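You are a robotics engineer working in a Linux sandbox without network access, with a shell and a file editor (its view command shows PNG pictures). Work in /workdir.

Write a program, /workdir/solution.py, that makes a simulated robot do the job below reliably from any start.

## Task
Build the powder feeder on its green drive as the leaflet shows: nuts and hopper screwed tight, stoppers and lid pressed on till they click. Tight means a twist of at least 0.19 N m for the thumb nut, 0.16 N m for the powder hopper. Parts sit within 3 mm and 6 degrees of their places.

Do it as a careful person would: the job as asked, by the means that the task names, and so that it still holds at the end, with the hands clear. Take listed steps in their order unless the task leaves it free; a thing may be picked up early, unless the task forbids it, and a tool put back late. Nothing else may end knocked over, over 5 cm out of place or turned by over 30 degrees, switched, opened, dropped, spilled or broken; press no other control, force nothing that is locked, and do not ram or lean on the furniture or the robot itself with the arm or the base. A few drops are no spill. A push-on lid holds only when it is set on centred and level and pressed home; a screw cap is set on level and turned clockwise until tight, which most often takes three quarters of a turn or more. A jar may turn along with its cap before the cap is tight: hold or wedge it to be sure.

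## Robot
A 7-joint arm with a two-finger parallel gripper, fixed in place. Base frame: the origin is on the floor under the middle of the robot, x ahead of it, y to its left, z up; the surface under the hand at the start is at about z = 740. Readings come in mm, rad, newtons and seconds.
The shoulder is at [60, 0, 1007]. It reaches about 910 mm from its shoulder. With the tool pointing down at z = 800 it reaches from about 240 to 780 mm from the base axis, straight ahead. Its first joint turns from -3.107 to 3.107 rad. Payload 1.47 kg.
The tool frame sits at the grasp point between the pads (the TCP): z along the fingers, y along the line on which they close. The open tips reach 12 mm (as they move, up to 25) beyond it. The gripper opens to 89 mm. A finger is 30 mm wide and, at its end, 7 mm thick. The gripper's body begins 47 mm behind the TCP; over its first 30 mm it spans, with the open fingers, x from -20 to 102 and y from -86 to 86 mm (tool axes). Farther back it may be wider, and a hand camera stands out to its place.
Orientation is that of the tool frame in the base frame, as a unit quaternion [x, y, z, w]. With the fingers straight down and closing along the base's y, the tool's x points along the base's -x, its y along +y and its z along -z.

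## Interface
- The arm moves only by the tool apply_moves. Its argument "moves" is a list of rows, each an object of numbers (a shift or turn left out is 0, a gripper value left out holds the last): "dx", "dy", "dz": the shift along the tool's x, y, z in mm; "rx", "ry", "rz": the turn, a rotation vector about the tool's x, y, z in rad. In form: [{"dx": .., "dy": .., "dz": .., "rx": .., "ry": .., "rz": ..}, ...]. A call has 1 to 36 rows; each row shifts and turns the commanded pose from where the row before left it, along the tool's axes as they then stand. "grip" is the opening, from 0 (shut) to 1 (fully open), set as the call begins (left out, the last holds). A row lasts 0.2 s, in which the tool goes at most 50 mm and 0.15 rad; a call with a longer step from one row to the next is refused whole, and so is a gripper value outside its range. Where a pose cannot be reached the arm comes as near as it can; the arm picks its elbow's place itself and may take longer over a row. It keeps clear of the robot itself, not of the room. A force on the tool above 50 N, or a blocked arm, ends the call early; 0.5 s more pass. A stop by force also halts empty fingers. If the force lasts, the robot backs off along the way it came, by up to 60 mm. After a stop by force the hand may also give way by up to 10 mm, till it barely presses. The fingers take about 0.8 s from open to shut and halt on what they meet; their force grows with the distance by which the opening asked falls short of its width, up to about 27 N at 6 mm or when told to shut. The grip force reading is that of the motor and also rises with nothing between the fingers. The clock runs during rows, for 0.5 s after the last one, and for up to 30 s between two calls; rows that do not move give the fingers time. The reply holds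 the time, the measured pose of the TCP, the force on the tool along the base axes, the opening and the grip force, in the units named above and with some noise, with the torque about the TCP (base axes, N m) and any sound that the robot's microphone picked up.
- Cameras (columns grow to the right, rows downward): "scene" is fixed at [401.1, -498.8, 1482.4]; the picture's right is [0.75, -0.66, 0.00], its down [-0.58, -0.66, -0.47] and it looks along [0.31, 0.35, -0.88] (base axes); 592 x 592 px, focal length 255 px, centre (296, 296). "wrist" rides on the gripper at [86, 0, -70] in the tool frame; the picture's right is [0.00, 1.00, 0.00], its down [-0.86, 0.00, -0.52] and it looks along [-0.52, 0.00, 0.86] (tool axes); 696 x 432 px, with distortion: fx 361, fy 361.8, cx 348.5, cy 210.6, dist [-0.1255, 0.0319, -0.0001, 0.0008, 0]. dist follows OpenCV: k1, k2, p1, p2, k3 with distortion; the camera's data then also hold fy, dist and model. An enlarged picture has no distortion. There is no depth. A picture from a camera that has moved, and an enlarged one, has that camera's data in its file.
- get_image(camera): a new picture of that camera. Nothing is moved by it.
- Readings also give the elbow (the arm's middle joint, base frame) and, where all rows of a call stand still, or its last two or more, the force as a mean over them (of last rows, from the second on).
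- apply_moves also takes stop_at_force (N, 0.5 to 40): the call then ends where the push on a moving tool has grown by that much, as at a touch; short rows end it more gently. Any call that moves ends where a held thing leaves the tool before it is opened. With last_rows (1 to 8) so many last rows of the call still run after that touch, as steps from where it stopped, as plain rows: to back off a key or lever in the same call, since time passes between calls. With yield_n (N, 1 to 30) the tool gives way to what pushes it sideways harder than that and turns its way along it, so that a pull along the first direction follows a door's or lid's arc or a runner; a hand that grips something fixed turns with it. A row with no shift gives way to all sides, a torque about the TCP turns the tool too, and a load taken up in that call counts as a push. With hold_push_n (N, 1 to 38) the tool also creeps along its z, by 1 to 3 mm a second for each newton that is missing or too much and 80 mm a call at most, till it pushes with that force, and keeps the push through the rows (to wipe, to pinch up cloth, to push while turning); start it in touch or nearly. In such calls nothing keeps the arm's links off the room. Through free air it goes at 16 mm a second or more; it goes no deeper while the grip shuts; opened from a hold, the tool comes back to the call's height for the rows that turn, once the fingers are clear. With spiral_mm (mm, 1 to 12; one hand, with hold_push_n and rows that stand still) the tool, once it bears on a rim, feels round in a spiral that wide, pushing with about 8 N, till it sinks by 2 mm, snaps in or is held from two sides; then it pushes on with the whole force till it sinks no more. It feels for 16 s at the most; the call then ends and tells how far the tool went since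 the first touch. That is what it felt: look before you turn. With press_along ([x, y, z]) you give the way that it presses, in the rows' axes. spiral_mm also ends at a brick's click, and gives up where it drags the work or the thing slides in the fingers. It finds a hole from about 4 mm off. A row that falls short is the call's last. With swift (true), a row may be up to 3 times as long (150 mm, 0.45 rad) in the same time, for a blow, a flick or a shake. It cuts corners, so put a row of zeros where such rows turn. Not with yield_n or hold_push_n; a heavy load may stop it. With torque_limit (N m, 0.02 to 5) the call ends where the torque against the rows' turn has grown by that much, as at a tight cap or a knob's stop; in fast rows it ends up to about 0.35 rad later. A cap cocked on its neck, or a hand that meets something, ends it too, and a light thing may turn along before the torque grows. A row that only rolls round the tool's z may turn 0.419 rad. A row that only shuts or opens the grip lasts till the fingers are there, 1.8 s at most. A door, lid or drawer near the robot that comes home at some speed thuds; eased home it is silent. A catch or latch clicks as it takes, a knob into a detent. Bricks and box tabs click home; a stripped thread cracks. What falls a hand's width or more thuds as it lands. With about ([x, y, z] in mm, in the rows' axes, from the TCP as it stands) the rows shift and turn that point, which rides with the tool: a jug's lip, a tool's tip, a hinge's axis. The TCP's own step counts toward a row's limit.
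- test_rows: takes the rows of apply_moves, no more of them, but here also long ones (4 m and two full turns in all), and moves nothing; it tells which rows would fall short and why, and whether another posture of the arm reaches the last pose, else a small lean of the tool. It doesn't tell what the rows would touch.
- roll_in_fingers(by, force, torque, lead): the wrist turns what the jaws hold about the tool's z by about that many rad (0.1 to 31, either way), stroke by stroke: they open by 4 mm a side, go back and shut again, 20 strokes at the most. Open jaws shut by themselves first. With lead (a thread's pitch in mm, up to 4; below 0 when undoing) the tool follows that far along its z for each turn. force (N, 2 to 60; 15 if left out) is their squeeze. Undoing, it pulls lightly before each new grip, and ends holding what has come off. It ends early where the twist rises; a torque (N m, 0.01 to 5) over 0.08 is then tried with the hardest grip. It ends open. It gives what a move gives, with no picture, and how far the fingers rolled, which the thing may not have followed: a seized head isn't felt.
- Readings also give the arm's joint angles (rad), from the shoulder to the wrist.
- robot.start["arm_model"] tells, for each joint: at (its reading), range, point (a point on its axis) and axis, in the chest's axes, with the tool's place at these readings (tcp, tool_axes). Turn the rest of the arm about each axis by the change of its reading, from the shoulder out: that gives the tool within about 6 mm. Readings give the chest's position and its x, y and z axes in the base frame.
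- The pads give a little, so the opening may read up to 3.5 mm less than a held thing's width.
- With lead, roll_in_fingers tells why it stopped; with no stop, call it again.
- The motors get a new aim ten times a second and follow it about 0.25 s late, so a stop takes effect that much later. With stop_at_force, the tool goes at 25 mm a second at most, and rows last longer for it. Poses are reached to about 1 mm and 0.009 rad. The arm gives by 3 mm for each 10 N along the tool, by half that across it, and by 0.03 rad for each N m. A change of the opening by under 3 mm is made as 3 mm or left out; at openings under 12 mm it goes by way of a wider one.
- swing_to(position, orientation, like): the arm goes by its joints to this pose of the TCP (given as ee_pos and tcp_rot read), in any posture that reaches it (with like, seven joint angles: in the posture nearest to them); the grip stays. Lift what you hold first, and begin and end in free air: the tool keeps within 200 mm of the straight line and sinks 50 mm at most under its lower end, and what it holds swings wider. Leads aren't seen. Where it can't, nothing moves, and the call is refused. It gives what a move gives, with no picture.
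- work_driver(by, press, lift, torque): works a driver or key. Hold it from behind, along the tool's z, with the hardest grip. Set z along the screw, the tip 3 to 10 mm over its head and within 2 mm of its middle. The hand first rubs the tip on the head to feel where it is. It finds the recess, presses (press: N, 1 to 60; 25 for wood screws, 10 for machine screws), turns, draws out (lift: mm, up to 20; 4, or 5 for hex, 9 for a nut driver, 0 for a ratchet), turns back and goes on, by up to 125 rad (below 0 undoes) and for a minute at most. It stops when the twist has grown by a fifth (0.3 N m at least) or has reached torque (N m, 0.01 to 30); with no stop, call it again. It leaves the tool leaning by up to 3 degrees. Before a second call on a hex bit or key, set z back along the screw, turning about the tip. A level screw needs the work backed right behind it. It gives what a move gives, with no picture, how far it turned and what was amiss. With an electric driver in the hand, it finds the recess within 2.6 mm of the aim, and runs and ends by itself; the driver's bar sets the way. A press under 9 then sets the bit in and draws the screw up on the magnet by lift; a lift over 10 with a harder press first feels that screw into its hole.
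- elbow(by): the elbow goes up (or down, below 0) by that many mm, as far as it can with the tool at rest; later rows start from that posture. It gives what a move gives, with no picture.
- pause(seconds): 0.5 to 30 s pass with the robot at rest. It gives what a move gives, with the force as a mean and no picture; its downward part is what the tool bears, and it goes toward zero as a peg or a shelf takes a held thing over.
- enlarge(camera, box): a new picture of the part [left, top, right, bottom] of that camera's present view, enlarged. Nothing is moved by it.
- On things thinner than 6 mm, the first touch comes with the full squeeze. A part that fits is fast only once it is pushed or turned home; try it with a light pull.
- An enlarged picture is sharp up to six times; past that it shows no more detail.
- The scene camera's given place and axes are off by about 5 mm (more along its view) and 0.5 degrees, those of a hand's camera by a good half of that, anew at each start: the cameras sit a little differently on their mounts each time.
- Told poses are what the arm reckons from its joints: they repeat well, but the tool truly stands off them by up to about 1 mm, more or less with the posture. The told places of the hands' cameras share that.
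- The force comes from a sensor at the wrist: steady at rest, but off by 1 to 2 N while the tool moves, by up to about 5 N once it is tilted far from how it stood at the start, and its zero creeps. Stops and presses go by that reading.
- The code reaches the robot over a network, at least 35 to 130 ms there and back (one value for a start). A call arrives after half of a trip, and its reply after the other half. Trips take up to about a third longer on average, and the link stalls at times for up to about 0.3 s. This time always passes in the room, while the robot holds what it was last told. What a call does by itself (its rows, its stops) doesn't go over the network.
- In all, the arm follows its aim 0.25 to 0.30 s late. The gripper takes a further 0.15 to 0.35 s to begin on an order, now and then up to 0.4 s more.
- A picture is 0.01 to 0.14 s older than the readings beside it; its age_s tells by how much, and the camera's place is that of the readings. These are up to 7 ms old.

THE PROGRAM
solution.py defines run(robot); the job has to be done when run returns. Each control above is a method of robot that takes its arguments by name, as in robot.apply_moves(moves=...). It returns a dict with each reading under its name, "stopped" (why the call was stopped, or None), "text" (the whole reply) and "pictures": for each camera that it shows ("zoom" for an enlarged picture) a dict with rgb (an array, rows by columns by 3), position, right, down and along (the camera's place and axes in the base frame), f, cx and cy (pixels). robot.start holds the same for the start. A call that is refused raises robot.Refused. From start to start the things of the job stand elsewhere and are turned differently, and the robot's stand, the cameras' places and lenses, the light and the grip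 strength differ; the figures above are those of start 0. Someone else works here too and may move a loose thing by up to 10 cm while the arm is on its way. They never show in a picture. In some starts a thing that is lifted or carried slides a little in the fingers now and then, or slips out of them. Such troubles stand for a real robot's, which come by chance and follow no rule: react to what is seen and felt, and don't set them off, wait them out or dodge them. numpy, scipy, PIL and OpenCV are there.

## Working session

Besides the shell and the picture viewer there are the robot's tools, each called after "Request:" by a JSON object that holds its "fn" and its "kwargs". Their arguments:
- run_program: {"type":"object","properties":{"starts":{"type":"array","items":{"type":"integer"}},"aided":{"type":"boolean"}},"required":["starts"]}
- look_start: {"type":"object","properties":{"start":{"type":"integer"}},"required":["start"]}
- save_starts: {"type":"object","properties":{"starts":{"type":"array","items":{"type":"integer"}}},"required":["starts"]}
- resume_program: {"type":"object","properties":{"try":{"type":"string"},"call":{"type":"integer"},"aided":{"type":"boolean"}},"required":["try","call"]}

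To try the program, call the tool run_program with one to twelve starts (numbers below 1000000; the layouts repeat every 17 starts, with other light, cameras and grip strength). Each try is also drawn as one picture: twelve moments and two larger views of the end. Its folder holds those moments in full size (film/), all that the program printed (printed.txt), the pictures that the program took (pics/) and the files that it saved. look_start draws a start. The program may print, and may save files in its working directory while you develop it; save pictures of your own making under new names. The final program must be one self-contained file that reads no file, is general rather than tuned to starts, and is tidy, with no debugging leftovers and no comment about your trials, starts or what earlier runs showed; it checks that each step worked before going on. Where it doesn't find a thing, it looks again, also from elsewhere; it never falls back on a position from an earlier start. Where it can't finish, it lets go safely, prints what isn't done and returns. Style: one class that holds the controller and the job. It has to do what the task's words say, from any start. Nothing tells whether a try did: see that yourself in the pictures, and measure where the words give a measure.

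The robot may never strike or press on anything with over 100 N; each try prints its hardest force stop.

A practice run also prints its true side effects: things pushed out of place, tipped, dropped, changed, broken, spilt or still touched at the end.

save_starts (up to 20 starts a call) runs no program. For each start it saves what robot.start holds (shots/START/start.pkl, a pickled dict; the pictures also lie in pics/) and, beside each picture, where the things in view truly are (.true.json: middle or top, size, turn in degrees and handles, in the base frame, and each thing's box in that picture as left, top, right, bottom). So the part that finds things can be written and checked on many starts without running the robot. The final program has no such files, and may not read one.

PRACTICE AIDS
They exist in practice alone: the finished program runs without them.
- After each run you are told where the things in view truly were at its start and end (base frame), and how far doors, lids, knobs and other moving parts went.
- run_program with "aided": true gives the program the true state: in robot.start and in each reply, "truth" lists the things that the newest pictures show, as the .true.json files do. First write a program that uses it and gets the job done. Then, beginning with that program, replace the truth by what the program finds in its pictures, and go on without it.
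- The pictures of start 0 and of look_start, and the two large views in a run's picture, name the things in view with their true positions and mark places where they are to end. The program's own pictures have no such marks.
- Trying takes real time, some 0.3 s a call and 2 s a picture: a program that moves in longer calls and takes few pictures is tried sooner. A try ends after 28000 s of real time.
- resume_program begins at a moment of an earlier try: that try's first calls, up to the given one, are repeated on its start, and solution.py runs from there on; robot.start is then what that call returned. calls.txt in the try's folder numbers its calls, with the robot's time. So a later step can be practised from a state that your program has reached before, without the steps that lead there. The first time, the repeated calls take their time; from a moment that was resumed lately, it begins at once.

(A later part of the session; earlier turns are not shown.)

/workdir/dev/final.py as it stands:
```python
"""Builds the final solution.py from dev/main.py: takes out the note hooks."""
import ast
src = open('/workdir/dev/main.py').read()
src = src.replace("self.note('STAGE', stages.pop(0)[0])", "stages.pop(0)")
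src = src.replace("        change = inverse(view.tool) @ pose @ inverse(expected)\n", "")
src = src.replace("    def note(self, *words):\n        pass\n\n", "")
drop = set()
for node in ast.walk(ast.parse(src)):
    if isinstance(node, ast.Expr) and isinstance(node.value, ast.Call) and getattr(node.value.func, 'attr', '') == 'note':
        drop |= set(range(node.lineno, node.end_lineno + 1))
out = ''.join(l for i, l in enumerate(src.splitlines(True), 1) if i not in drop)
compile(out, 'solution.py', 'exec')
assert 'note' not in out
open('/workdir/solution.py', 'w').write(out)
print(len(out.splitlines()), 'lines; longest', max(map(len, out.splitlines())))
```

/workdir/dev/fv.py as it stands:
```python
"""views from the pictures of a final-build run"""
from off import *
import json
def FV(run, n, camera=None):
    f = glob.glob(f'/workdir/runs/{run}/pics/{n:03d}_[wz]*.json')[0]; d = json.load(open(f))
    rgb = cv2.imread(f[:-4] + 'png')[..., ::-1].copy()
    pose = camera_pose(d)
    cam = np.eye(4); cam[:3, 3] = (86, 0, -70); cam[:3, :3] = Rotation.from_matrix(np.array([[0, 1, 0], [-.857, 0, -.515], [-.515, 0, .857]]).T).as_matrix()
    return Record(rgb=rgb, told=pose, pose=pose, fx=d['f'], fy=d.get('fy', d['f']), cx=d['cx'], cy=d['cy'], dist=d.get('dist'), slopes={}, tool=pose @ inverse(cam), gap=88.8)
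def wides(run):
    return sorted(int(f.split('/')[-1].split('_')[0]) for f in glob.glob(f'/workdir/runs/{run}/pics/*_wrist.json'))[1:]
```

View /workdir/pics/a.png

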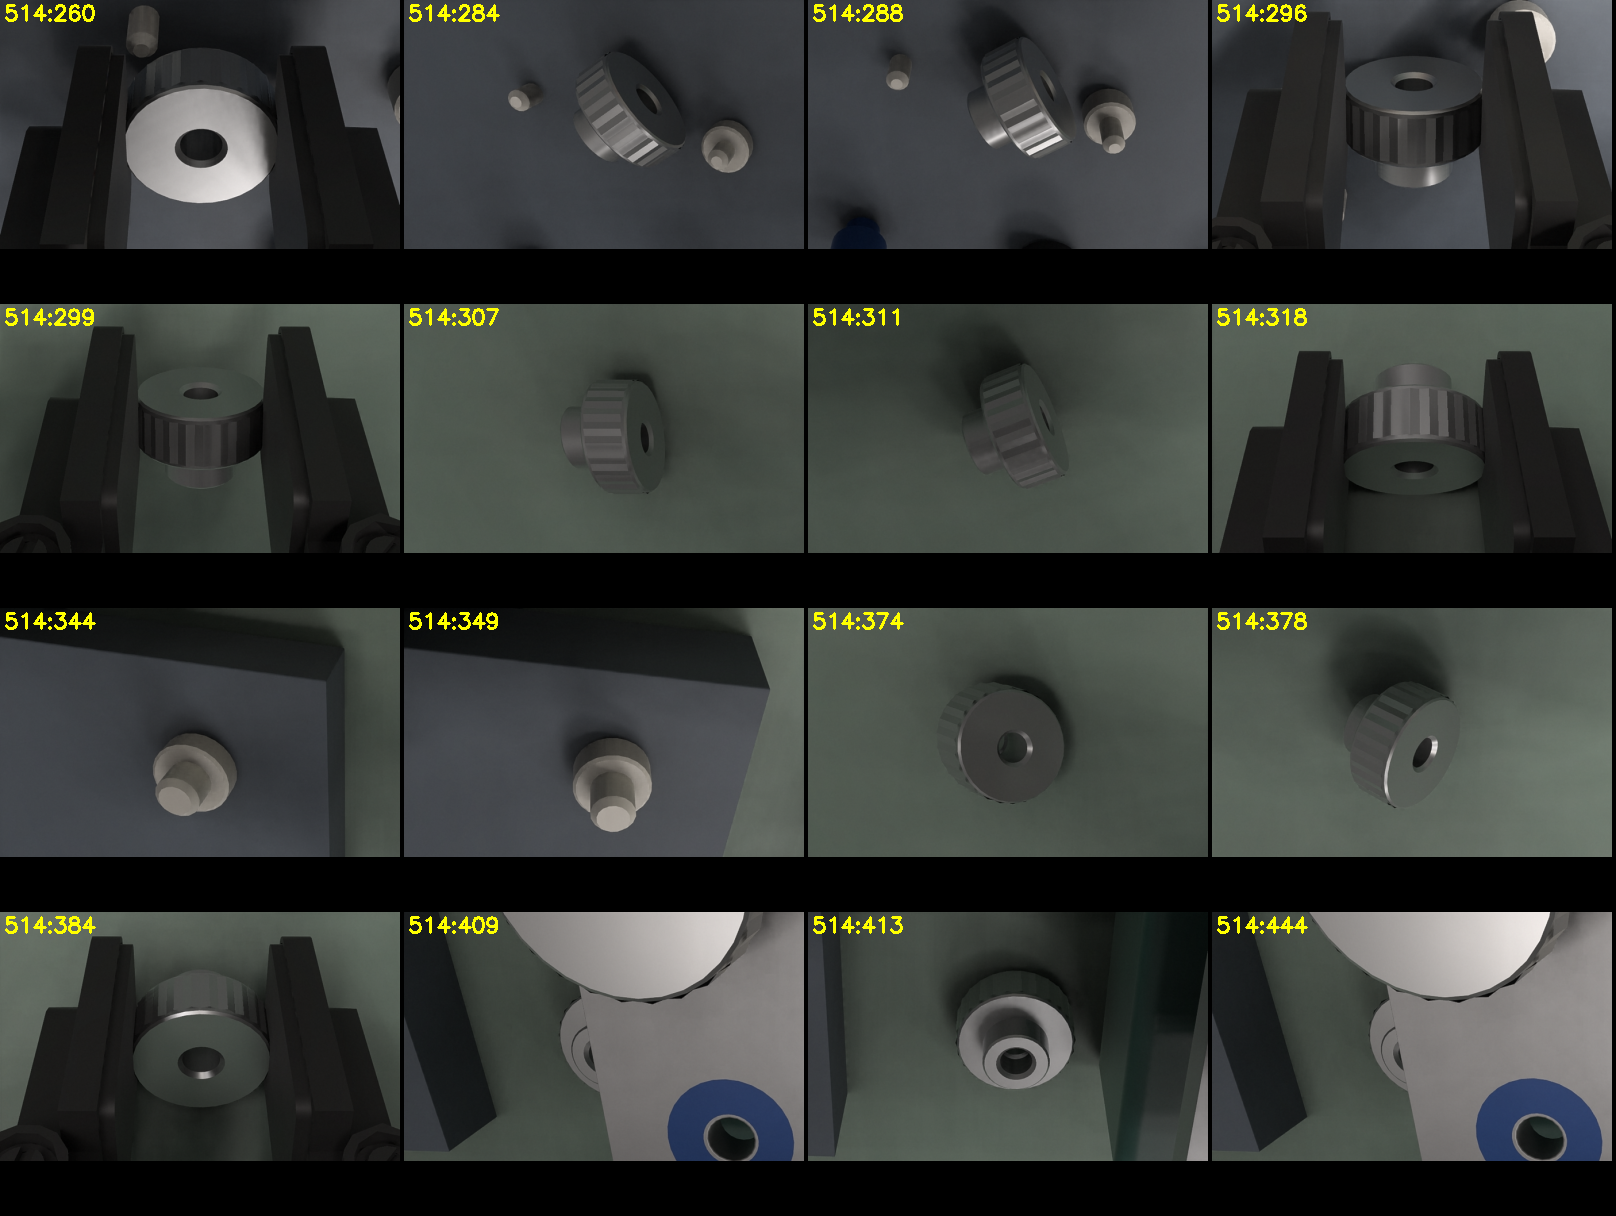

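```bash
cd /workdir; python3 dev/final.py; python3 /tmp/unused.py; cp solution.py dev/final_053.py; diff dev/final_049.py solution.py
```

```text
1835 lines; longest 120
unused arg opening self
unused arg rise self
unused arg hover self
687c687,688
<     window = [(middle - 220, middle + 220) for middle in last[:2, 3]]
---
>     middles = [np.clip(at, low + 220, high - 220) for at, (low, high) in zip(last[:2, 3], WITHIN_REACH)]
>     window = [(middle - 220, middle + 220) for middle in middles]
1486,1489c1487,1496
<         inspected = thing.upset and self.inspect(thing)
<         measured = tilt_of(thing.pose) < 0.1 and self.measure(thing, goal)
<         if not (measured or inspected) or thing.upset and not self.is_free(thing, thing.pose):
<             thing.misses.append(middle_of(thing.kind, thing.pose))
---
>         sighted = middle_of(thing.kind, thing.pose)
>         try:
>             inspected = thing.upset and self.inspect(thing)
>             measured = tilt_of(thing.pose) < 0.1 and self.measure(thing, goal)
>             if not (measured or inspected) or thing.upset and not self.is_free(thing, thing.pose):
>                 raise LookupError(f'the {thing.kind.name} is not where it was seen')
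>         except LookupError:
>             # The first time, the part may just have been moved; after that, the sighting itself is in doubt.
>             if thing.upset:
>                 thing.misses.append(sighted)
1491c1498
<             raise LookupError(f'the {thing.kind.name} is not where it was seen')
---
>             raise
```

Request:
{"fn": "run_program", "kwargs": {"starts": [518,511,600,601,602,603,604,605,606,607,608,609]}}

```text
start 518: the program ran to its end; ended at 1500 s after 603 calls; force stops 0; side effects: none; picture: runs/053_start518/film.png
truly, at the start (base frame, mm): white thrust washer middle [712.0, 85.0, 771.0], turned 90.0 degrees; metering disc middle [774.0, -406.0, 748.0], turned 104.0 degrees; chamber ring middle [774.0, -226.0, 753.0], turned 89.0 degrees; chamber cover middle [623.0, -283.0, 752.0], turned -117.0 degrees; brass washer middle [660.0, 80.0, 771.0], turned 90.0 degrees; brass washer middle [660.0, 130.0, 771.0], turned 90.0 degrees; spreader shoe middle [608.0, 80.0, 760.0], turned 90.0 degrees; suction shoe middle [608.0, 130.0, 760.0], turned 90.0 degrees; stirrer middle [785.0, 120.0, 795.0], turned 90.0 degrees; thumb nut middle [701.0, 157.0, 770.0], turned 90.0 degrees; thumb nut middle [660.0, 230.0, 770.0], turned 110.0 degrees; gas stopper middle [608.0, 180.0, 768.0], turned 90.0 degrees; outlet stopper middle [608.0, 230.0, 768.0], turned 90.0 degrees; powder hopper middle [630.0, -432.0, 788.0], turned -93.0 degrees; hopper lid middle [831.0, 247.0, 757.0], turned 97.0 degrees
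truly, at the end (base frame, mm): chamber cover middle [650.0, -81.0, 818.0], turned -91.0 degrees; brass washer middle [650.0, -141.0, 816.0], turned 51.0 degrees; brass washer middle [650.0, -19.0, 816.0], turned 36.0 degrees; spreader shoe middle [625.0, -63.0, 812.0], turned 19.0 degrees; suction shoe middle [624.0, -97.0, 812.0], turned 79.0 degrees; thumb nut middle [650.0, -19.0, 826.0], turned -27.0 degrees; thumb nut middle [650.0, -141.0, 826.0], turned -34.0 degrees; gas stopper middle [614.0, -22.0, 820.0], turned 79.0 degrees; outlet stopper middle [612.0, -138.0, 820.0], turned 60.0 degrees; powder hopper middle [666.0, -81.0, 864.0], turned -63.0 degrees; hopper lid middle [666.0, -80.0, 922.0], turned 74.0 degrees
The feeder is built.

start 511: the program ran to its end; ended at 1470 s after 584 calls; force stops 0; side effects: none; picture: runs/053_start511/film.png
truly, at the start (base frame, mm): white thrust washer middle [712.0, 85.0, 771.0], turned 90.0 degrees; metering disc middle [794.0, -360.0, 748.0], turned 89.0 degrees; chamber ring middle [770.0, -255.0, 753.0], turned 90.0 degrees; chamber cover middle [642.0, -271.0, 752.0], turned -83.0 degrees; brass washer middle [660.0, 80.0, 771.0], turned 90.0 degrees; brass washer middle [660.0, 130.0, 771.0], turned 90.0 degrees; spreader shoe middle [608.0, 80.0, 760.0], turned 90.0 degrees; suction shoe middle [608.0, 130.0, 760.0], turned 90.0 degrees; stirrer middle [785.0, 120.0, 795.0], turned 90.0 degrees; thumb nut middle [680.0, 181.0, 770.0], turned 91.0 degrees; thumb nut middle [660.0, 230.0, 770.0], turned 90.0 degrees; gas stopper middle [608.0, 180.0, 768.0], turned 90.0 degrees; outlet stopper middle [608.0, 230.0, 768.0], turned 90.0 degrees; powder hopper middle [525.0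, -309.0, 788.0], turned -65.0 degrees; hopper lid middle [890.0, 183.0, 757.0], turned 60.0 degrees
truly, at the end (base frame, mm): chamber ring middle [650.0, -80.0, 793.0], turned 59.0 degrees; chamber cover middle [650.0, -80.0, 818.0], turned -90.0 degrees; brass washer middle [650.0, -141.0, 816.0], turned 47.0 degrees; brass washer middle [650.0, -19.0, 816.0], turned 38.0 degrees; spreader shoe middle [625.0, -63.0, 812.0], turned 20.0 degrees; suction shoe middle [624.0, -97.0, 812.0], turned 80.0 degrees; thumb nut middle [650.0, -19.0, 826.0], turned -34.0 degrees; thumb nut middle [650.0, -141.0, 826.0], turned -23.0 degrees; gas stopper middle [614.0, -21.0, 820.0], turned 81.0 degrees; outlet stopper middle [613.0, -137.0, 820.0], turned 60.0 degrees; powder hopper middle [666.0, -80.0, 864.0], turned -45.0 degrees; hopper lid middle [666.0, -80.0, 922.0], turned 60.0 degrees
The feeder is built.

start 600: the program ran to its end; ended at 1400 s after 560 calls; force stops 0; side effects: none; picture: runs/053_start600/film.png
truly, at the start (base frame, mm): white thrust washer middle [712.0, 85.0, 771.0], turned 90.0 degrees; metering disc middle [751.0, -379.0, 748.0], turned 65.0 degrees; chamber ring middle [705.0, -218.0, 753.0], turned 116.0 degrees; chamber cover middle [531.0, -225.0, 752.0], turned -123.0 degrees; brass washer middle [660.0, 80.0, 771.0], turned 90.0 degrees; brass washer middle [660.0, 130.0, 771.0], turned 90.0 degrees; spreader shoe middle [608.0, 80.0, 760.0], turned 90.0 degrees; suction shoe middle [608.0, 130.0, 760.0], turned 90.0 degrees; stirrer middle [785.0, 120.0, 795.0], turned 90.0 degrees; thumb nut middle [668.0, 168.0, 770.0], turned 83.0 degrees; thumb nut middle [679.0, 216.0, 770.0], turned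 93.0 degrees; gas stopper middle [608.0, 180.0, 768.0], turned 90.0 degrees; outlet stopper middle [608.0, 230.0, 768.0], turned 90.0 degrees; powder hopper middle [634.0, -417.0, 788.0], turned -109.0 degrees; hopper lid middle [764.0, 249.0, 757.0], turned 79.0 degrees
truly, at the end (base frame, mm): chamber ring middle [650.0, -80.0, 793.0], turned 106.0 degrees; chamber cover middle [651.0, -80.0, 818.0], turned -90.0 degrees; brass washer middle [650.0, -141.0, 816.0], turned 53.0 degrees; brass washer middle [650.0, -19.0, 816.0], turned 35.0 degrees; spreader shoe middle [625.0, -62.0, 812.0], turned 20.0 degrees; suction shoe middle [625.0, -97.0, 812.0], turned 80.0 degrees; thumb nut middle [650.0, -141.0, 826.0], turned -100.0 degrees; thumb nut middle [650.0, -19.0, 826.0], turned 68.0 degrees; gas stopper middle [614.0, -22.0, 821.0], turned 81.0 degrees; outlet stopper middle [614.0, -138.0, 820.0], turned 60.0 degrees; powder hopper middle [667.0, -80.0, 864.0], turned -89.0 degrees; hopper lid middle [667.0, -80.0, 922.0], turned 59.0 degrees
The feeder is built.

start 601: the program ran to its end; ended at 1420 s after 564 calls; force stops 0; side effects: none; picture: runs/053_start601/film.png
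truly, at the start (base frame, mm): white thrust washer middle [712.0, 85.0, 771.0], turned 90.0 degrees; metering disc middle [814.0, -388.0, 748.0], turned 126.0 degrees; chamber ring middle [753.0, -201.0, 753.0], turned 90.0 degrees; chamber cover middle [629.0, -287.0, 752.0], turned -94.0 degrees; brass washer middle [660.0, 80.0, 771.0], turned 90.0 degrees; brass washer middle [660.0, 130.0, 771.0], turned 90.0 degrees; spreader shoe middle [608.0, 80.0, 760.0], turned 90.0 degrees; suction shoe middle [608.0, 130.0, 760.0], turned 90.0 degrees; stirrer middle [785.0, 120.0, 795.0], turned 90.0 degrees; thumb nut middle [674.0, 175.0, 770.0], turned 81.0 degrees; thumb nut middle [696.0, 226.0, 770.0], turned 103.0 degrees; gas stopper middle [608.0, 180.0, 768.0], turned 90.0 degrees; outlet stopper middle [608.0, 230.0, 768.0], turned 90.0 degrees; powder hopper middle [664.0, -437.0, 788.0], turned -119.0 degrees; hopper lid middle [792.0, 220.0, 757.0], turned 95.0 degrees
truly, at the end (base frame, mm): chamber ring middle [650.0, -80.0, 793.0], turned 100.0 degrees; chamber cover middle [651.0, -80.0, 818.0], turned -90.0 degrees; brass washer middle [650.0, -141.0, 816.0], turned 57.0 degrees; brass washer middle [650.0, -19.0, 816.0], turned 68.0 degrees; spreader shoe middle [625.0, -63.0, 812.0], turned 20.0 degrees; suction shoe middle [625.0, -97.0, 812.0], turned 80.0 degrees; thumb nut middle [650.0, -141.0, 826.0], turned -98.0 degrees; thumb nut middle [650.0, -19.0, 826.0], turned 64.0 degrees; gas stopper middle [614.0, -22.0, 820.0], turned 80.0 degrees; outlet stopper middle [614.0, -138.0, 820.0], turned 60.0 degrees; powder hopper middle [667.0, -80.0, 864.0], turned -99.0 degrees; hopper lid middle [667.0, -80.0, 922.0], turned 73.0 degrees
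The feeder is built.

start 602: the program ran to its end; ended at 1373 s after 544 calls; force stops 0; side effects: none; picture: runs/053_start602/film.png
truly, at the start (base frame, mm): white thrust washer middle [712.0, 85.0, 771.0], turned 90.0 degrees; metering disc middle [780.0, -373.0, 748.0], turned 108.0 degrees; chamber ring middle [740.0, -231.0, 753.0], turned 86.0 degrees; chamber cover middle [590.0, -286.0, 752.0], turned -105.0 degrees; brass washer middle [660.0, 80.0, 771.0], turned 90.0 degrees; brass washer middle [660.0, 130.0, 771.0], turned 90.0 degrees; spreader shoe middle [608.0, 80.0, 760.0], turned 90.0 degrees; suction shoe middle [608.0, 130.0, 760.0], turned 90.0 degrees; stirrer middle [785.0, 120.0, 795.0], turned 90.0 degrees; thumb nut middle [649.0, 170.0, 770.0], turned 80.0 degrees; thumb nut middle [694.0, 234.0, 770.0], turned 97.0 degrees; gas stopper middle [608.0, 180.0, 768.0], turned 90.0 degrees; outlet stopper middle [608.0, 230.0, 768.0], turned 90.0 degrees; powder hopper middle [621.0, -439.0, 788.0], turned -97.0 degrees; hopper lid middle [783.0, 260.0, 757.0], turned 83.0 degrees
truly, at the end (base frame, mm): chamber cover middle [650.0, -80.0, 818.0], turned -90.0 degrees; brass washer middle [651.0, -141.0, 816.0], turned 58.0 degrees; brass washer middle [651.0, -19.0, 816.0], turned 133.0 degrees; spreader shoe middle [625.0, -63.0, 812.0], turned 130.0 degrees; suction shoe middle [625.0, -98.0, 812.0], turned 80.0 degrees; thumb nut middle [650.0, -19.0, 826.0], turned 65.0 degrees; thumb nut middle [650.0, -141.0, 826.0], turned -91.0 degrees; gas stopper middle [614.0, -22.0, 820.0], turned 81.0 degrees; outlet stopper middle [613.0, -138.0, 820.0], turned 60.0 degrees; powder hopper middle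 [666.0, -81.0, 864.0], turned -67.0 degrees; hopper lid middle [667.0, -80.0, 922.0], turned 63.0 degrees
The feeder is built.

start 603: the program ran to its end; ended at 1393 s after 558 calls; force stops 0; side effects: none; picture: runs/053_start603/film.png
truly, at the start (base frame, mm): white thrust washer middle [712.0, 85.0, 771.0], turned 90.0 degrees; metering disc middle [774.0, -405.0, 748.0], turned 104.0 degrees; chamber ring middle [774.0, -226.0, 753.0], turned 89.0 degrees; chamber cover middle [624.0, -283.0, 752.0], turned -117.0 degrees; brass washer middle [660.0, 80.0, 771.0], turned 90.0 degrees; brass washer middle [660.0, 130.0, 771.0], turned 90.0 degrees; spreader shoe middle [608.0, 80.0, 760.0], turned 90.0 degrees; suction shoe middle [608.0, 130.0, 760.0], turned 90.0 degrees; stirrer middle [785.0, 120.0, 795.0], turned 90.0 degrees; thumb nut middle [701.0, 157.0, 770.0], turned 90.0 degrees; thumb nut middle [660.0, 230.0, 770.0], turned 110.0 degrees; gas stopper middle [608.0, 180.0, 768.0], turned 90.0 degrees; outlet stopper middle [608.0, 230.0, 768.0], turned 90.0 degrees; powder hopper middle [630.0, -431.0, 788.0], turned -93.0 degrees; hopper lid middle [831.0, 248.0, 757.0], turned 97.0 degrees
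truly, at the end (base frame, mm): chamber cover middle [651.0, -79.0, 818.0], turned -90.0 degrees; brass washer middle [650.0, -141.0, 816.0], turned 57.0 degrees; brass washer middle [651.0, -19.0, 816.0], turned 71.0 degrees; spreader shoe middle [625.0, -62.0, 812.0], turned 100.0 degrees; suction shoe middle [625.0, -96.0, 812.0], turned 80.0 degrees; thumb nut middle [650.0, -19.0, 826.0], turned 64.0 degrees; thumb nut middle [650.0, -141.0, 826.0], turned -76.0 degrees; gas stopper middle [614.0, -21.0, 820.0], turned 80.0 degrees; outlet stopper middle [614.0, -137.0, 820.0], turned 58.0 degrees; powder hopper middle [667.0, -79.0, 864.0], turned -63.0 degrees; hopper lid middle [667.0, -79.0, 922.0], turned 77.0 degrees
The feeder is built.

start 604: the program ran to its end; ended at 1231 s after 497 calls; force stops 0; side effects: none; picture: runs/053_start604/film.png
truly, at the start (base frame, mm): white thrust washer middle [712.0, 85.0, 771.0], turned 90.0 degrees; metering disc middle [749.0, -380.0, 748.0], turned 90.0 degrees; chamber ring middle [681.0, -243.0, 753.0], turned 100.0 degrees; chamber cover middle [522.0, -182.0, 752.0], turned -62.0 degrees; brass washer middle [660.0, 80.0, 771.0], turned 90.0 degrees; brass washer middle [660.0, 130.0, 771.0], turned 90.0 degrees; spreader shoe middle [608.0, 80.0, 760.0], turned 90.0 degrees; suction shoe middle [608.0, 130.0, 760.0], turned 90.0 degrees; stirrer middle [785.0, 120.0, 795.0], turned 90.0 degrees; thumb nut middle [660.0, 180.0, 770.0], turned 90.0 degrees; thumb nut middle [703.0, 229.0, 770.0], turned 86.0 degrees; gas stopper middle [608.0, 180.0, 768.0], turned 90.0 degrees; outlet stopper middle [608.0, 230.0, 768.0], turned 90.0 degrees; powder hopper middle [581.0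, -440.0, 788.0], turned -107.0 degrees; hopper lid middle [793.0, 251.0, 757.0], turned 90.0 degrees
truly, at the end (base frame, mm): chamber ring middle [651.0, -80.0, 793.0], turned 101.0 degrees; chamber cover middle [651.0, -80.0, 818.0], turned -90.0 degrees; brass washer middle [650.0, -141.0, 816.0], turned 63.0 degrees; brass washer middle [650.0, -19.0, 816.0], turned 73.0 degrees; spreader shoe middle [625.0, -63.0, 812.0], turned 20.0 degrees; suction shoe middle [625.0, -97.0, 812.0], turned 80.0 degrees; thumb nut middle [650.0, -19.0, 826.0], turned 65.0 degrees; thumb nut middle [650.0, -141.0, 826.0], turned -93.0 degrees; gas stopper middle [614.0, -22.0, 820.0], turned 80.0 degrees; outlet stopper middle [614.0, -138.0, 820.0], turned 60.0 degrees; powder hopper middle [667.0, -80.0, 864.0], turned -77.0 degrees; hopper lid middle [667.0, -81.0, 922.0], turned 72.0 degrees
The feeder is built.

start 605: the program ran to its end; ended at 1730 s after 686 calls; force stops 0; side effects: none; picture: runs/053_start605/film.png
truly, at the start (base frame, mm): white thrust washer middle [712.0, 85.0, 771.0], turned 90.0 degrees; metering disc middle [772.0, -412.0, 748.0], turned 102.0 degrees; chamber ring middle [746.0, -187.0, 753.0], turned 85.0 degrees; chamber cover middle [585.0, -302.0, 752.0], turned -81.0 degrees; brass washer middle [660.0, 80.0, 771.0], turned 90.0 degrees; brass washer middle [660.0, 130.0, 771.0], turned 90.0 degrees; spreader shoe middle [608.0, 80.0, 760.0], turned 90.0 degrees; suction shoe middle [608.0, 130.0, 760.0], turned 90.0 degrees; stirrer middle [785.0, 120.0, 795.0], turned 90.0 degrees; thumb nut middle [701.0, 183.0, 770.0], turned 91.0 degrees; thumb nut middle [647.0, 222.0, 770.0], turned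 108.0 degrees; gas stopper middle [608.0, 180.0, 768.0], turned 90.0 degrees; outlet stopper middle [608.0, 230.0, 768.0], turned 90.0 degrees; powder hopper middle [629.0, -445.0, 788.0], turned -91.0 degrees; hopper lid middle [862.0, 233.0, 757.0], turned 111.0 degrees
truly, at the end (base frame, mm): chamber ring middle [650.0, -79.0, 793.0], turned 74.0 degrees; chamber cover middle [651.0, -80.0, 818.0], turned -90.0 degrees; brass washer middle [650.0, -141.0, 816.0], turned 66.0 degrees; brass washer middle [650.0, -18.0, 816.0], turned 72.0 degrees; spreader shoe middle [625.0, -63.0, 812.0], turned 20.0 degrees; suction shoe middle [625.0, -97.0, 812.0], turned 80.0 degrees; thumb nut middle [650.0, -19.0, 826.0], turned 58.0 degrees; thumb nut middle [650.0, -141.0, 826.0], turned 18.0 degrees; gas stopper middle [614.0, -22.0, 820.0], turned 80.0 degrees; outlet stopper middle [614.0, -138.0, 820.0], turned 60.0 degrees; powder hopper middle [667.0, -80.0, 864.0], turned -64.0 degrees; hopper lid middle [667.0, -80.0, 922.0], turned 111.0 degrees
Looking again: the metering disc slipped out of the fingers.
Looking again: the chamber cover slipped out of the fingers.
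Looking again: the thumb nut slipped out of the fingers.
The feeder is built.

start 606: the program ran to its end; ended at 1480 s after 588 calls; force stops 0; side effects: none; picture: runs/053_start606/film.png
truly, at the start (base frame, mm): white thrust washer middle [712.0, 85.0, 771.0], turned 90.0 degrees; metering disc middle [836.0, -381.0, 748.0], turned 75.0 degrees; chamber ring middle [700.0, -270.0, 753.0], turned 65.0 degrees; chamber cover middle [515.0, -224.0, 752.0], turned -95.0 degrees; brass washer middle [660.0, 80.0, 771.0], turned 90.0 degrees; brass washer middle [660.0, 130.0, 771.0], turned 90.0 degrees; spreader shoe middle [608.0, 80.0, 760.0], turned 90.0 degrees; suction shoe middle [608.0, 130.0, 760.0], turned 90.0 degrees; stirrer middle [785.0, 120.0, 795.0], turned 90.0 degrees; thumb nut middle [691.0, 183.0, 770.0], turned 66.0 degrees; thumb nut middle [675.0, 232.0, 770.0], turned 89.0 degrees; gas stopper middle [608.0, 180.0, 768.0], turned 90.0 degrees; outlet stopper middle [608.0, 230.0, 768.0], turned 90.0 degrees; powder hopper middle [636.0, -399.0, 788.0], turned -69.0 degrees; hopper lid middle [774.0, 221.0, 757.0], turned 112.0 degrees
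truly, at the end (base frame, mm): chamber cover middle [650.0, -80.0, 818.0], turned -90.0 degrees; brass washer middle [651.0, -141.0, 816.0], turned 61.0 degrees; brass washer middle [651.0, -19.0, 816.0], turned 58.0 degrees; spreader shoe middle [624.0, -63.0, 812.0], turned 19.0 degrees; suction shoe middle [624.0, -97.0, 812.0], turned 80.0 degrees; thumb nut middle [650.0, -19.0, 826.0], turned 22.0 degrees; thumb nut middle [650.0, -141.0, 826.0], turned -91.0 degrees; gas stopper middle [613.0, -22.0, 820.0], turned 80.0 degrees; outlet stopper middle [612.0, -138.0, 820.0], turned 60.0 degrees; powder hopper middle [666.0, -81.0, 864.0], turned -49.0 degrees; hopper lid middle [666.0, -81.0, 921.0], turned 92.0 degrees
The feeder is built.

start 607: the program ran to its end; ended at 1586 s after 637 calls; force stops 0; side effects: none; picture: runs/053_start607/film.png
truly, at the start (base frame, mm): white thrust washer middle [712.0, 85.0, 771.0], turned 90.0 degrees; metering disc middle [656.0, -292.0, 748.0], turned 86.0 degrees; chamber ring middle [788.0, -147.0, 753.0], turned 112.0 degrees; chamber cover middle [518.0, -283.0, 752.0], turned -114.0 degrees; brass washer middle [660.0, 80.0, 771.0], turned 90.0 degrees; brass washer middle [660.0, 130.0, 771.0], turned 90.0 degrees; spreader shoe middle [608.0, 80.0, 760.0], turned 90.0 degrees; suction shoe middle [608.0, 130.0, 760.0], turned 90.0 degrees; stirrer middle [785.0, 120.0, 795.0], turned 90.0 degrees; thumb nut middle [675.0, 175.0, 770.0], turned 92.0 degrees; thumb nut middle [698.0, 239.0, 770.0], turned 88.0 degrees; gas stopper middle [608.0, 180.0, 768.0], turned 90.0 degrees; outlet stopper middle [608.0, 230.0, 768.0], turned 90.0 degrees; powder hopper middle [605.0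, -431.0, 788.0], turned -129.0 degrees; hopper lid middle [831.0, 226.0, 757.0], turned 92.0 degrees
truly, at the end (base frame, mm): chamber ring middle [651.0, -80.0, 793.0], turned 142.0 degrees; chamber cover middle [650.0, -80.0, 818.0], turned -90.0 degrees; brass washer middle [650.0, -141.0, 816.0], turned 45.0 degrees; brass washer middle [650.0, -20.0, 816.0], turned 44.0 degrees; spreader shoe middle [625.0, -62.0, 812.0], turned 120.0 degrees; suction shoe middle [625.0, -96.0, 812.0], turned 80.0 degrees; thumb nut middle [650.0, -19.0, 826.0], turned -19.0 degrees; thumb nut middle [650.0, -141.0, 826.0], turned -97.0 degrees; gas stopper middle [614.0, -21.0, 820.0], turned 88.0 degrees; outlet stopper middle [613.0, -137.0, 820.0], turned 60.0 degrees; powder hopper middle [666.0, -80.0, 864.0], turned -99.0 degrees; hopper lid middle [667.0, -80.0, 922.0], turned 71.0 degrees
Looking again: the thumb nut is not where it was seen.
The feeder is built.

start 608: the program ran to its end; ended at 1500 s after 606 calls; force stops 0; side effects: none; picture: runs/053_start608/film.png
truly, at the start (base frame, mm): metering disc middle [730.0, -390.0, 748.0], turned 106.0 degrees; chamber ring middle [769.0, -165.0, 753.0], turned 58.0 degrees; chamber cover middle [526.0, -187.0, 752.0], turned -95.0 degrees; brass washer middle [660.0, 80.0, 771.0], turned 90.0 degrees; spreader shoe middle [608.0, 80.0, 760.0], turned 90.0 degrees; suction shoe middle [608.0, 130.0, 760.0], turned 90.0 degrees; stirrer middle [785.0, 120.0, 795.0], turned 90.0 degrees; thumb nut middle [698.0, 159.0, 770.0], turned 97.0 degrees; thumb nut middle [661.0, 231.0, 770.0], turned 96.0 degrees; gas stopper middle [608.0, 180.0, 768.0], turned 90.0 degrees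; outlet stopper middle [608.0, 230.0, 768.0], turned 90.0 degrees; powder hopper middle [570.0, -330.0, 788.0], turned -119.0 degrees; hopper lid middle [654.0, 298.0, 757.0], turned 90.0 degrees
truly, at the end (base frame, mm): chamber ring middle [651.0, -80.0, 793.0], turned 68.0 degrees; chamber cover middle [651.0, -80.0, 818.0], turned -90.0 degrees; brass washer middle [651.0, -141.0, 816.0], turned 64.0 degrees; brass washer middle [650.0, -19.0, 816.0], turned 73.0 degrees; spreader shoe middle [625.0, -62.0, 813.0], turned 120.0 degrees; suction shoe middle [625.0, -97.0, 812.0], turned 80.0 degrees; thumb nut middle [650.0, -19.0, 827.0], turned 136.0 degrees; thumb nut middle [650.0, -141.0, 826.0], turned -76.0 degrees; gas stopper middle [614.0, -22.0, 821.0], turned 80.0 degrees; outlet stopper middle [614.0, -138.0, 820.0], turned 61.0 degrees; powder hopper middle [667.0, -80.0, 864.0], turned -99.0 degrees; hopper lid middle [667.0, -80.0, 922.0], turned 60.0 degrees
Looking again: the stirrer does not seem to sit right.
The feeder is built.

start 609: the program ran to its end; ended at 1388 s after 544 calls; force stops 0; side effects: none; picture: runs/053_start609/film.png
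truly, at the start (base frame, mm): white thrust washer middle [712.0, 85.0, 771.0], turned 90.0 degrees; metering disc middle [828.0, -374.0, 748.0], turned 126.0 degrees; chamber ring middle [748.0, -200.0, 753.0], turned 86.0 degrees; chamber cover middle [498.0, -268.0, 752.0], turned -51.0 degrees; brass washer middle [660.0, 80.0, 771.0], turned 90.0 degrees; brass washer middle [660.0, 130.0, 771.0], turned 90.0 degrees; spreader shoe middle [608.0, 80.0, 760.0], turned 90.0 degrees; suction shoe middle [608.0, 130.0, 760.0], turned 90.0 degrees; stirrer middle [785.0, 120.0, 795.0], turned 90.0 degrees; thumb nut middle [697.0, 166.0, 770.0], turned 93.0 degrees; thumb nut middle [646.0, 174.0, 770.0], turned 72.0 degrees; gas stopper middle [608.0, 180.0, 768.0], turned 90.0 degrees; outlet stopper middle [608.0, 230.0, 768.0], turned 90.0 degrees; powder hopper middle [645.0, -324.0, 788.0], turned -67.0 degrees; hopper lid middle [853.0, 217.0, 757.0], turned 78.0 degrees
truly, at the end (base frame, mm): chamber ring middle [651.0, -80.0, 793.0], turned 67.0 degrees; chamber cover middle [651.0, -80.0, 818.0], turned -90.0 degrees; brass washer middle [651.0, -141.0, 816.0], turned 61.0 degrees; brass washer middle [651.0, -19.0, 816.0], turned 92.0 degrees; spreader shoe middle [625.0, -63.0, 812.0], turned 100.0 degrees; suction shoe middle [625.0, -97.0, 812.0], turned 80.0 degrees; thumb nut middle [650.0, -19.0, 826.0], turned 65.0 degrees; thumb nut middle [650.0, -141.0, 826.0], turned -113.0 degrees; gas stopper middle [614.0, -22.0, 820.0], turned 80.0 degrees; outlet stopper middle [613.0, -138.0, 820.0], turned 60.0 degrees; powder hopper middle [667.0, -80.0, 864.0], turned -45.0 degrees; hopper lid middle [667.0, -81.0, 922.0], turned 58.0 degrees
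The feeder is built.
```

```bash
cd /workdir; cmp solution.py dev/final_053.py && echo same; ls runs | tail -30
```

```text
same
049_start508
049_start509
049_start510
049_start511
050_start510
051_start510
052_start512
052_start513
052_start514
052_start515
052_start516
052_start517
052_start518
052_start519
052_start520
052_start521
052_start522
052_start523
053_start511
053_start518
053_start600
053_start601
053_start602
053_start603
053_start604
053_start605
053_start606
053_start607
053_start608
053_start609
```

```bash
cd /workdir/dev; cat hidden.py; ./py hidden.py $(cd ../runs; ls -d 053_start*); ls -la pics/a.png ../pics/a.png 2>/dev/null
```

```text
"""contact sheet: the look after release of the parts that end up hidden, and of the lid"""
from fv import *
rows=[]
D=shift(650,-80,779.7)
seats=[(THRUST_WASHER,D@shift(z=4)),(DISC,D@shift(z=8)),(RING,D),(STIRRER,D@shift(16,0,50)),(LID,D@shift(16,0,124))]
for run in sys.argv[1:]:
    ns=sorted(int(f.split('/')[-1].split('_')[0]) for f in glob.glob(f'/workdir/runs/{run}/pics/*_zoom.json'))[8:]
    views=[(n,FV(run,n)) for n in ns]; row=[]; after=0
    for kind,seat in seats:
        pts=apply(seat,np.vstack([e[0] for e in kind.edges])); hits=[]
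        for n,v in views:
            px=project(v,pts); size=np.array(v.rgb.shape[1::-1]); mm=pixel_size(v,pts.mean(0))
            off=np.linalg.norm((px.min(0)+px.max(0))/2-size/2)*mm
            spare=(size-np.ptp(px,axis=0)).min()/2*mm
            if n>after and off<4.5 and abs(spare-10)<(3 if kind is not RING else 8): hits.append((n,v))
        if not hits: row.append(np.zeros((150,150,3),np.uint8)); print(run,kind.name,'no picture'); continue
        n,v=hits[-1] if kind is LID else hits[0]; after=n
        h,w=v.rgb.shape[:2]; s=min(h,w); im=cv2.resize(cv2.getRectSubPix(v.rgb,(s,s),(w/2,h/2)),(150,150),interpolation=cv2.INTER_AREA)
        im=np.clip(im*1.3,0,255).astype(np.uint8); cv2.putText(im,f'{run[-3:]}:{n}',(2,12),0,.45,(255,255,0),1); row.append(im)
    rows.append(np.hstack(row))
sheet(rows,2,size=None)
053_start600 chamber ring no picture
053_start601 chamber ring no picture
053_start608 stirrer no picture
-rw-r--r-- 1 agent agent 1935420 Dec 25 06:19 ../pics/a.png
```

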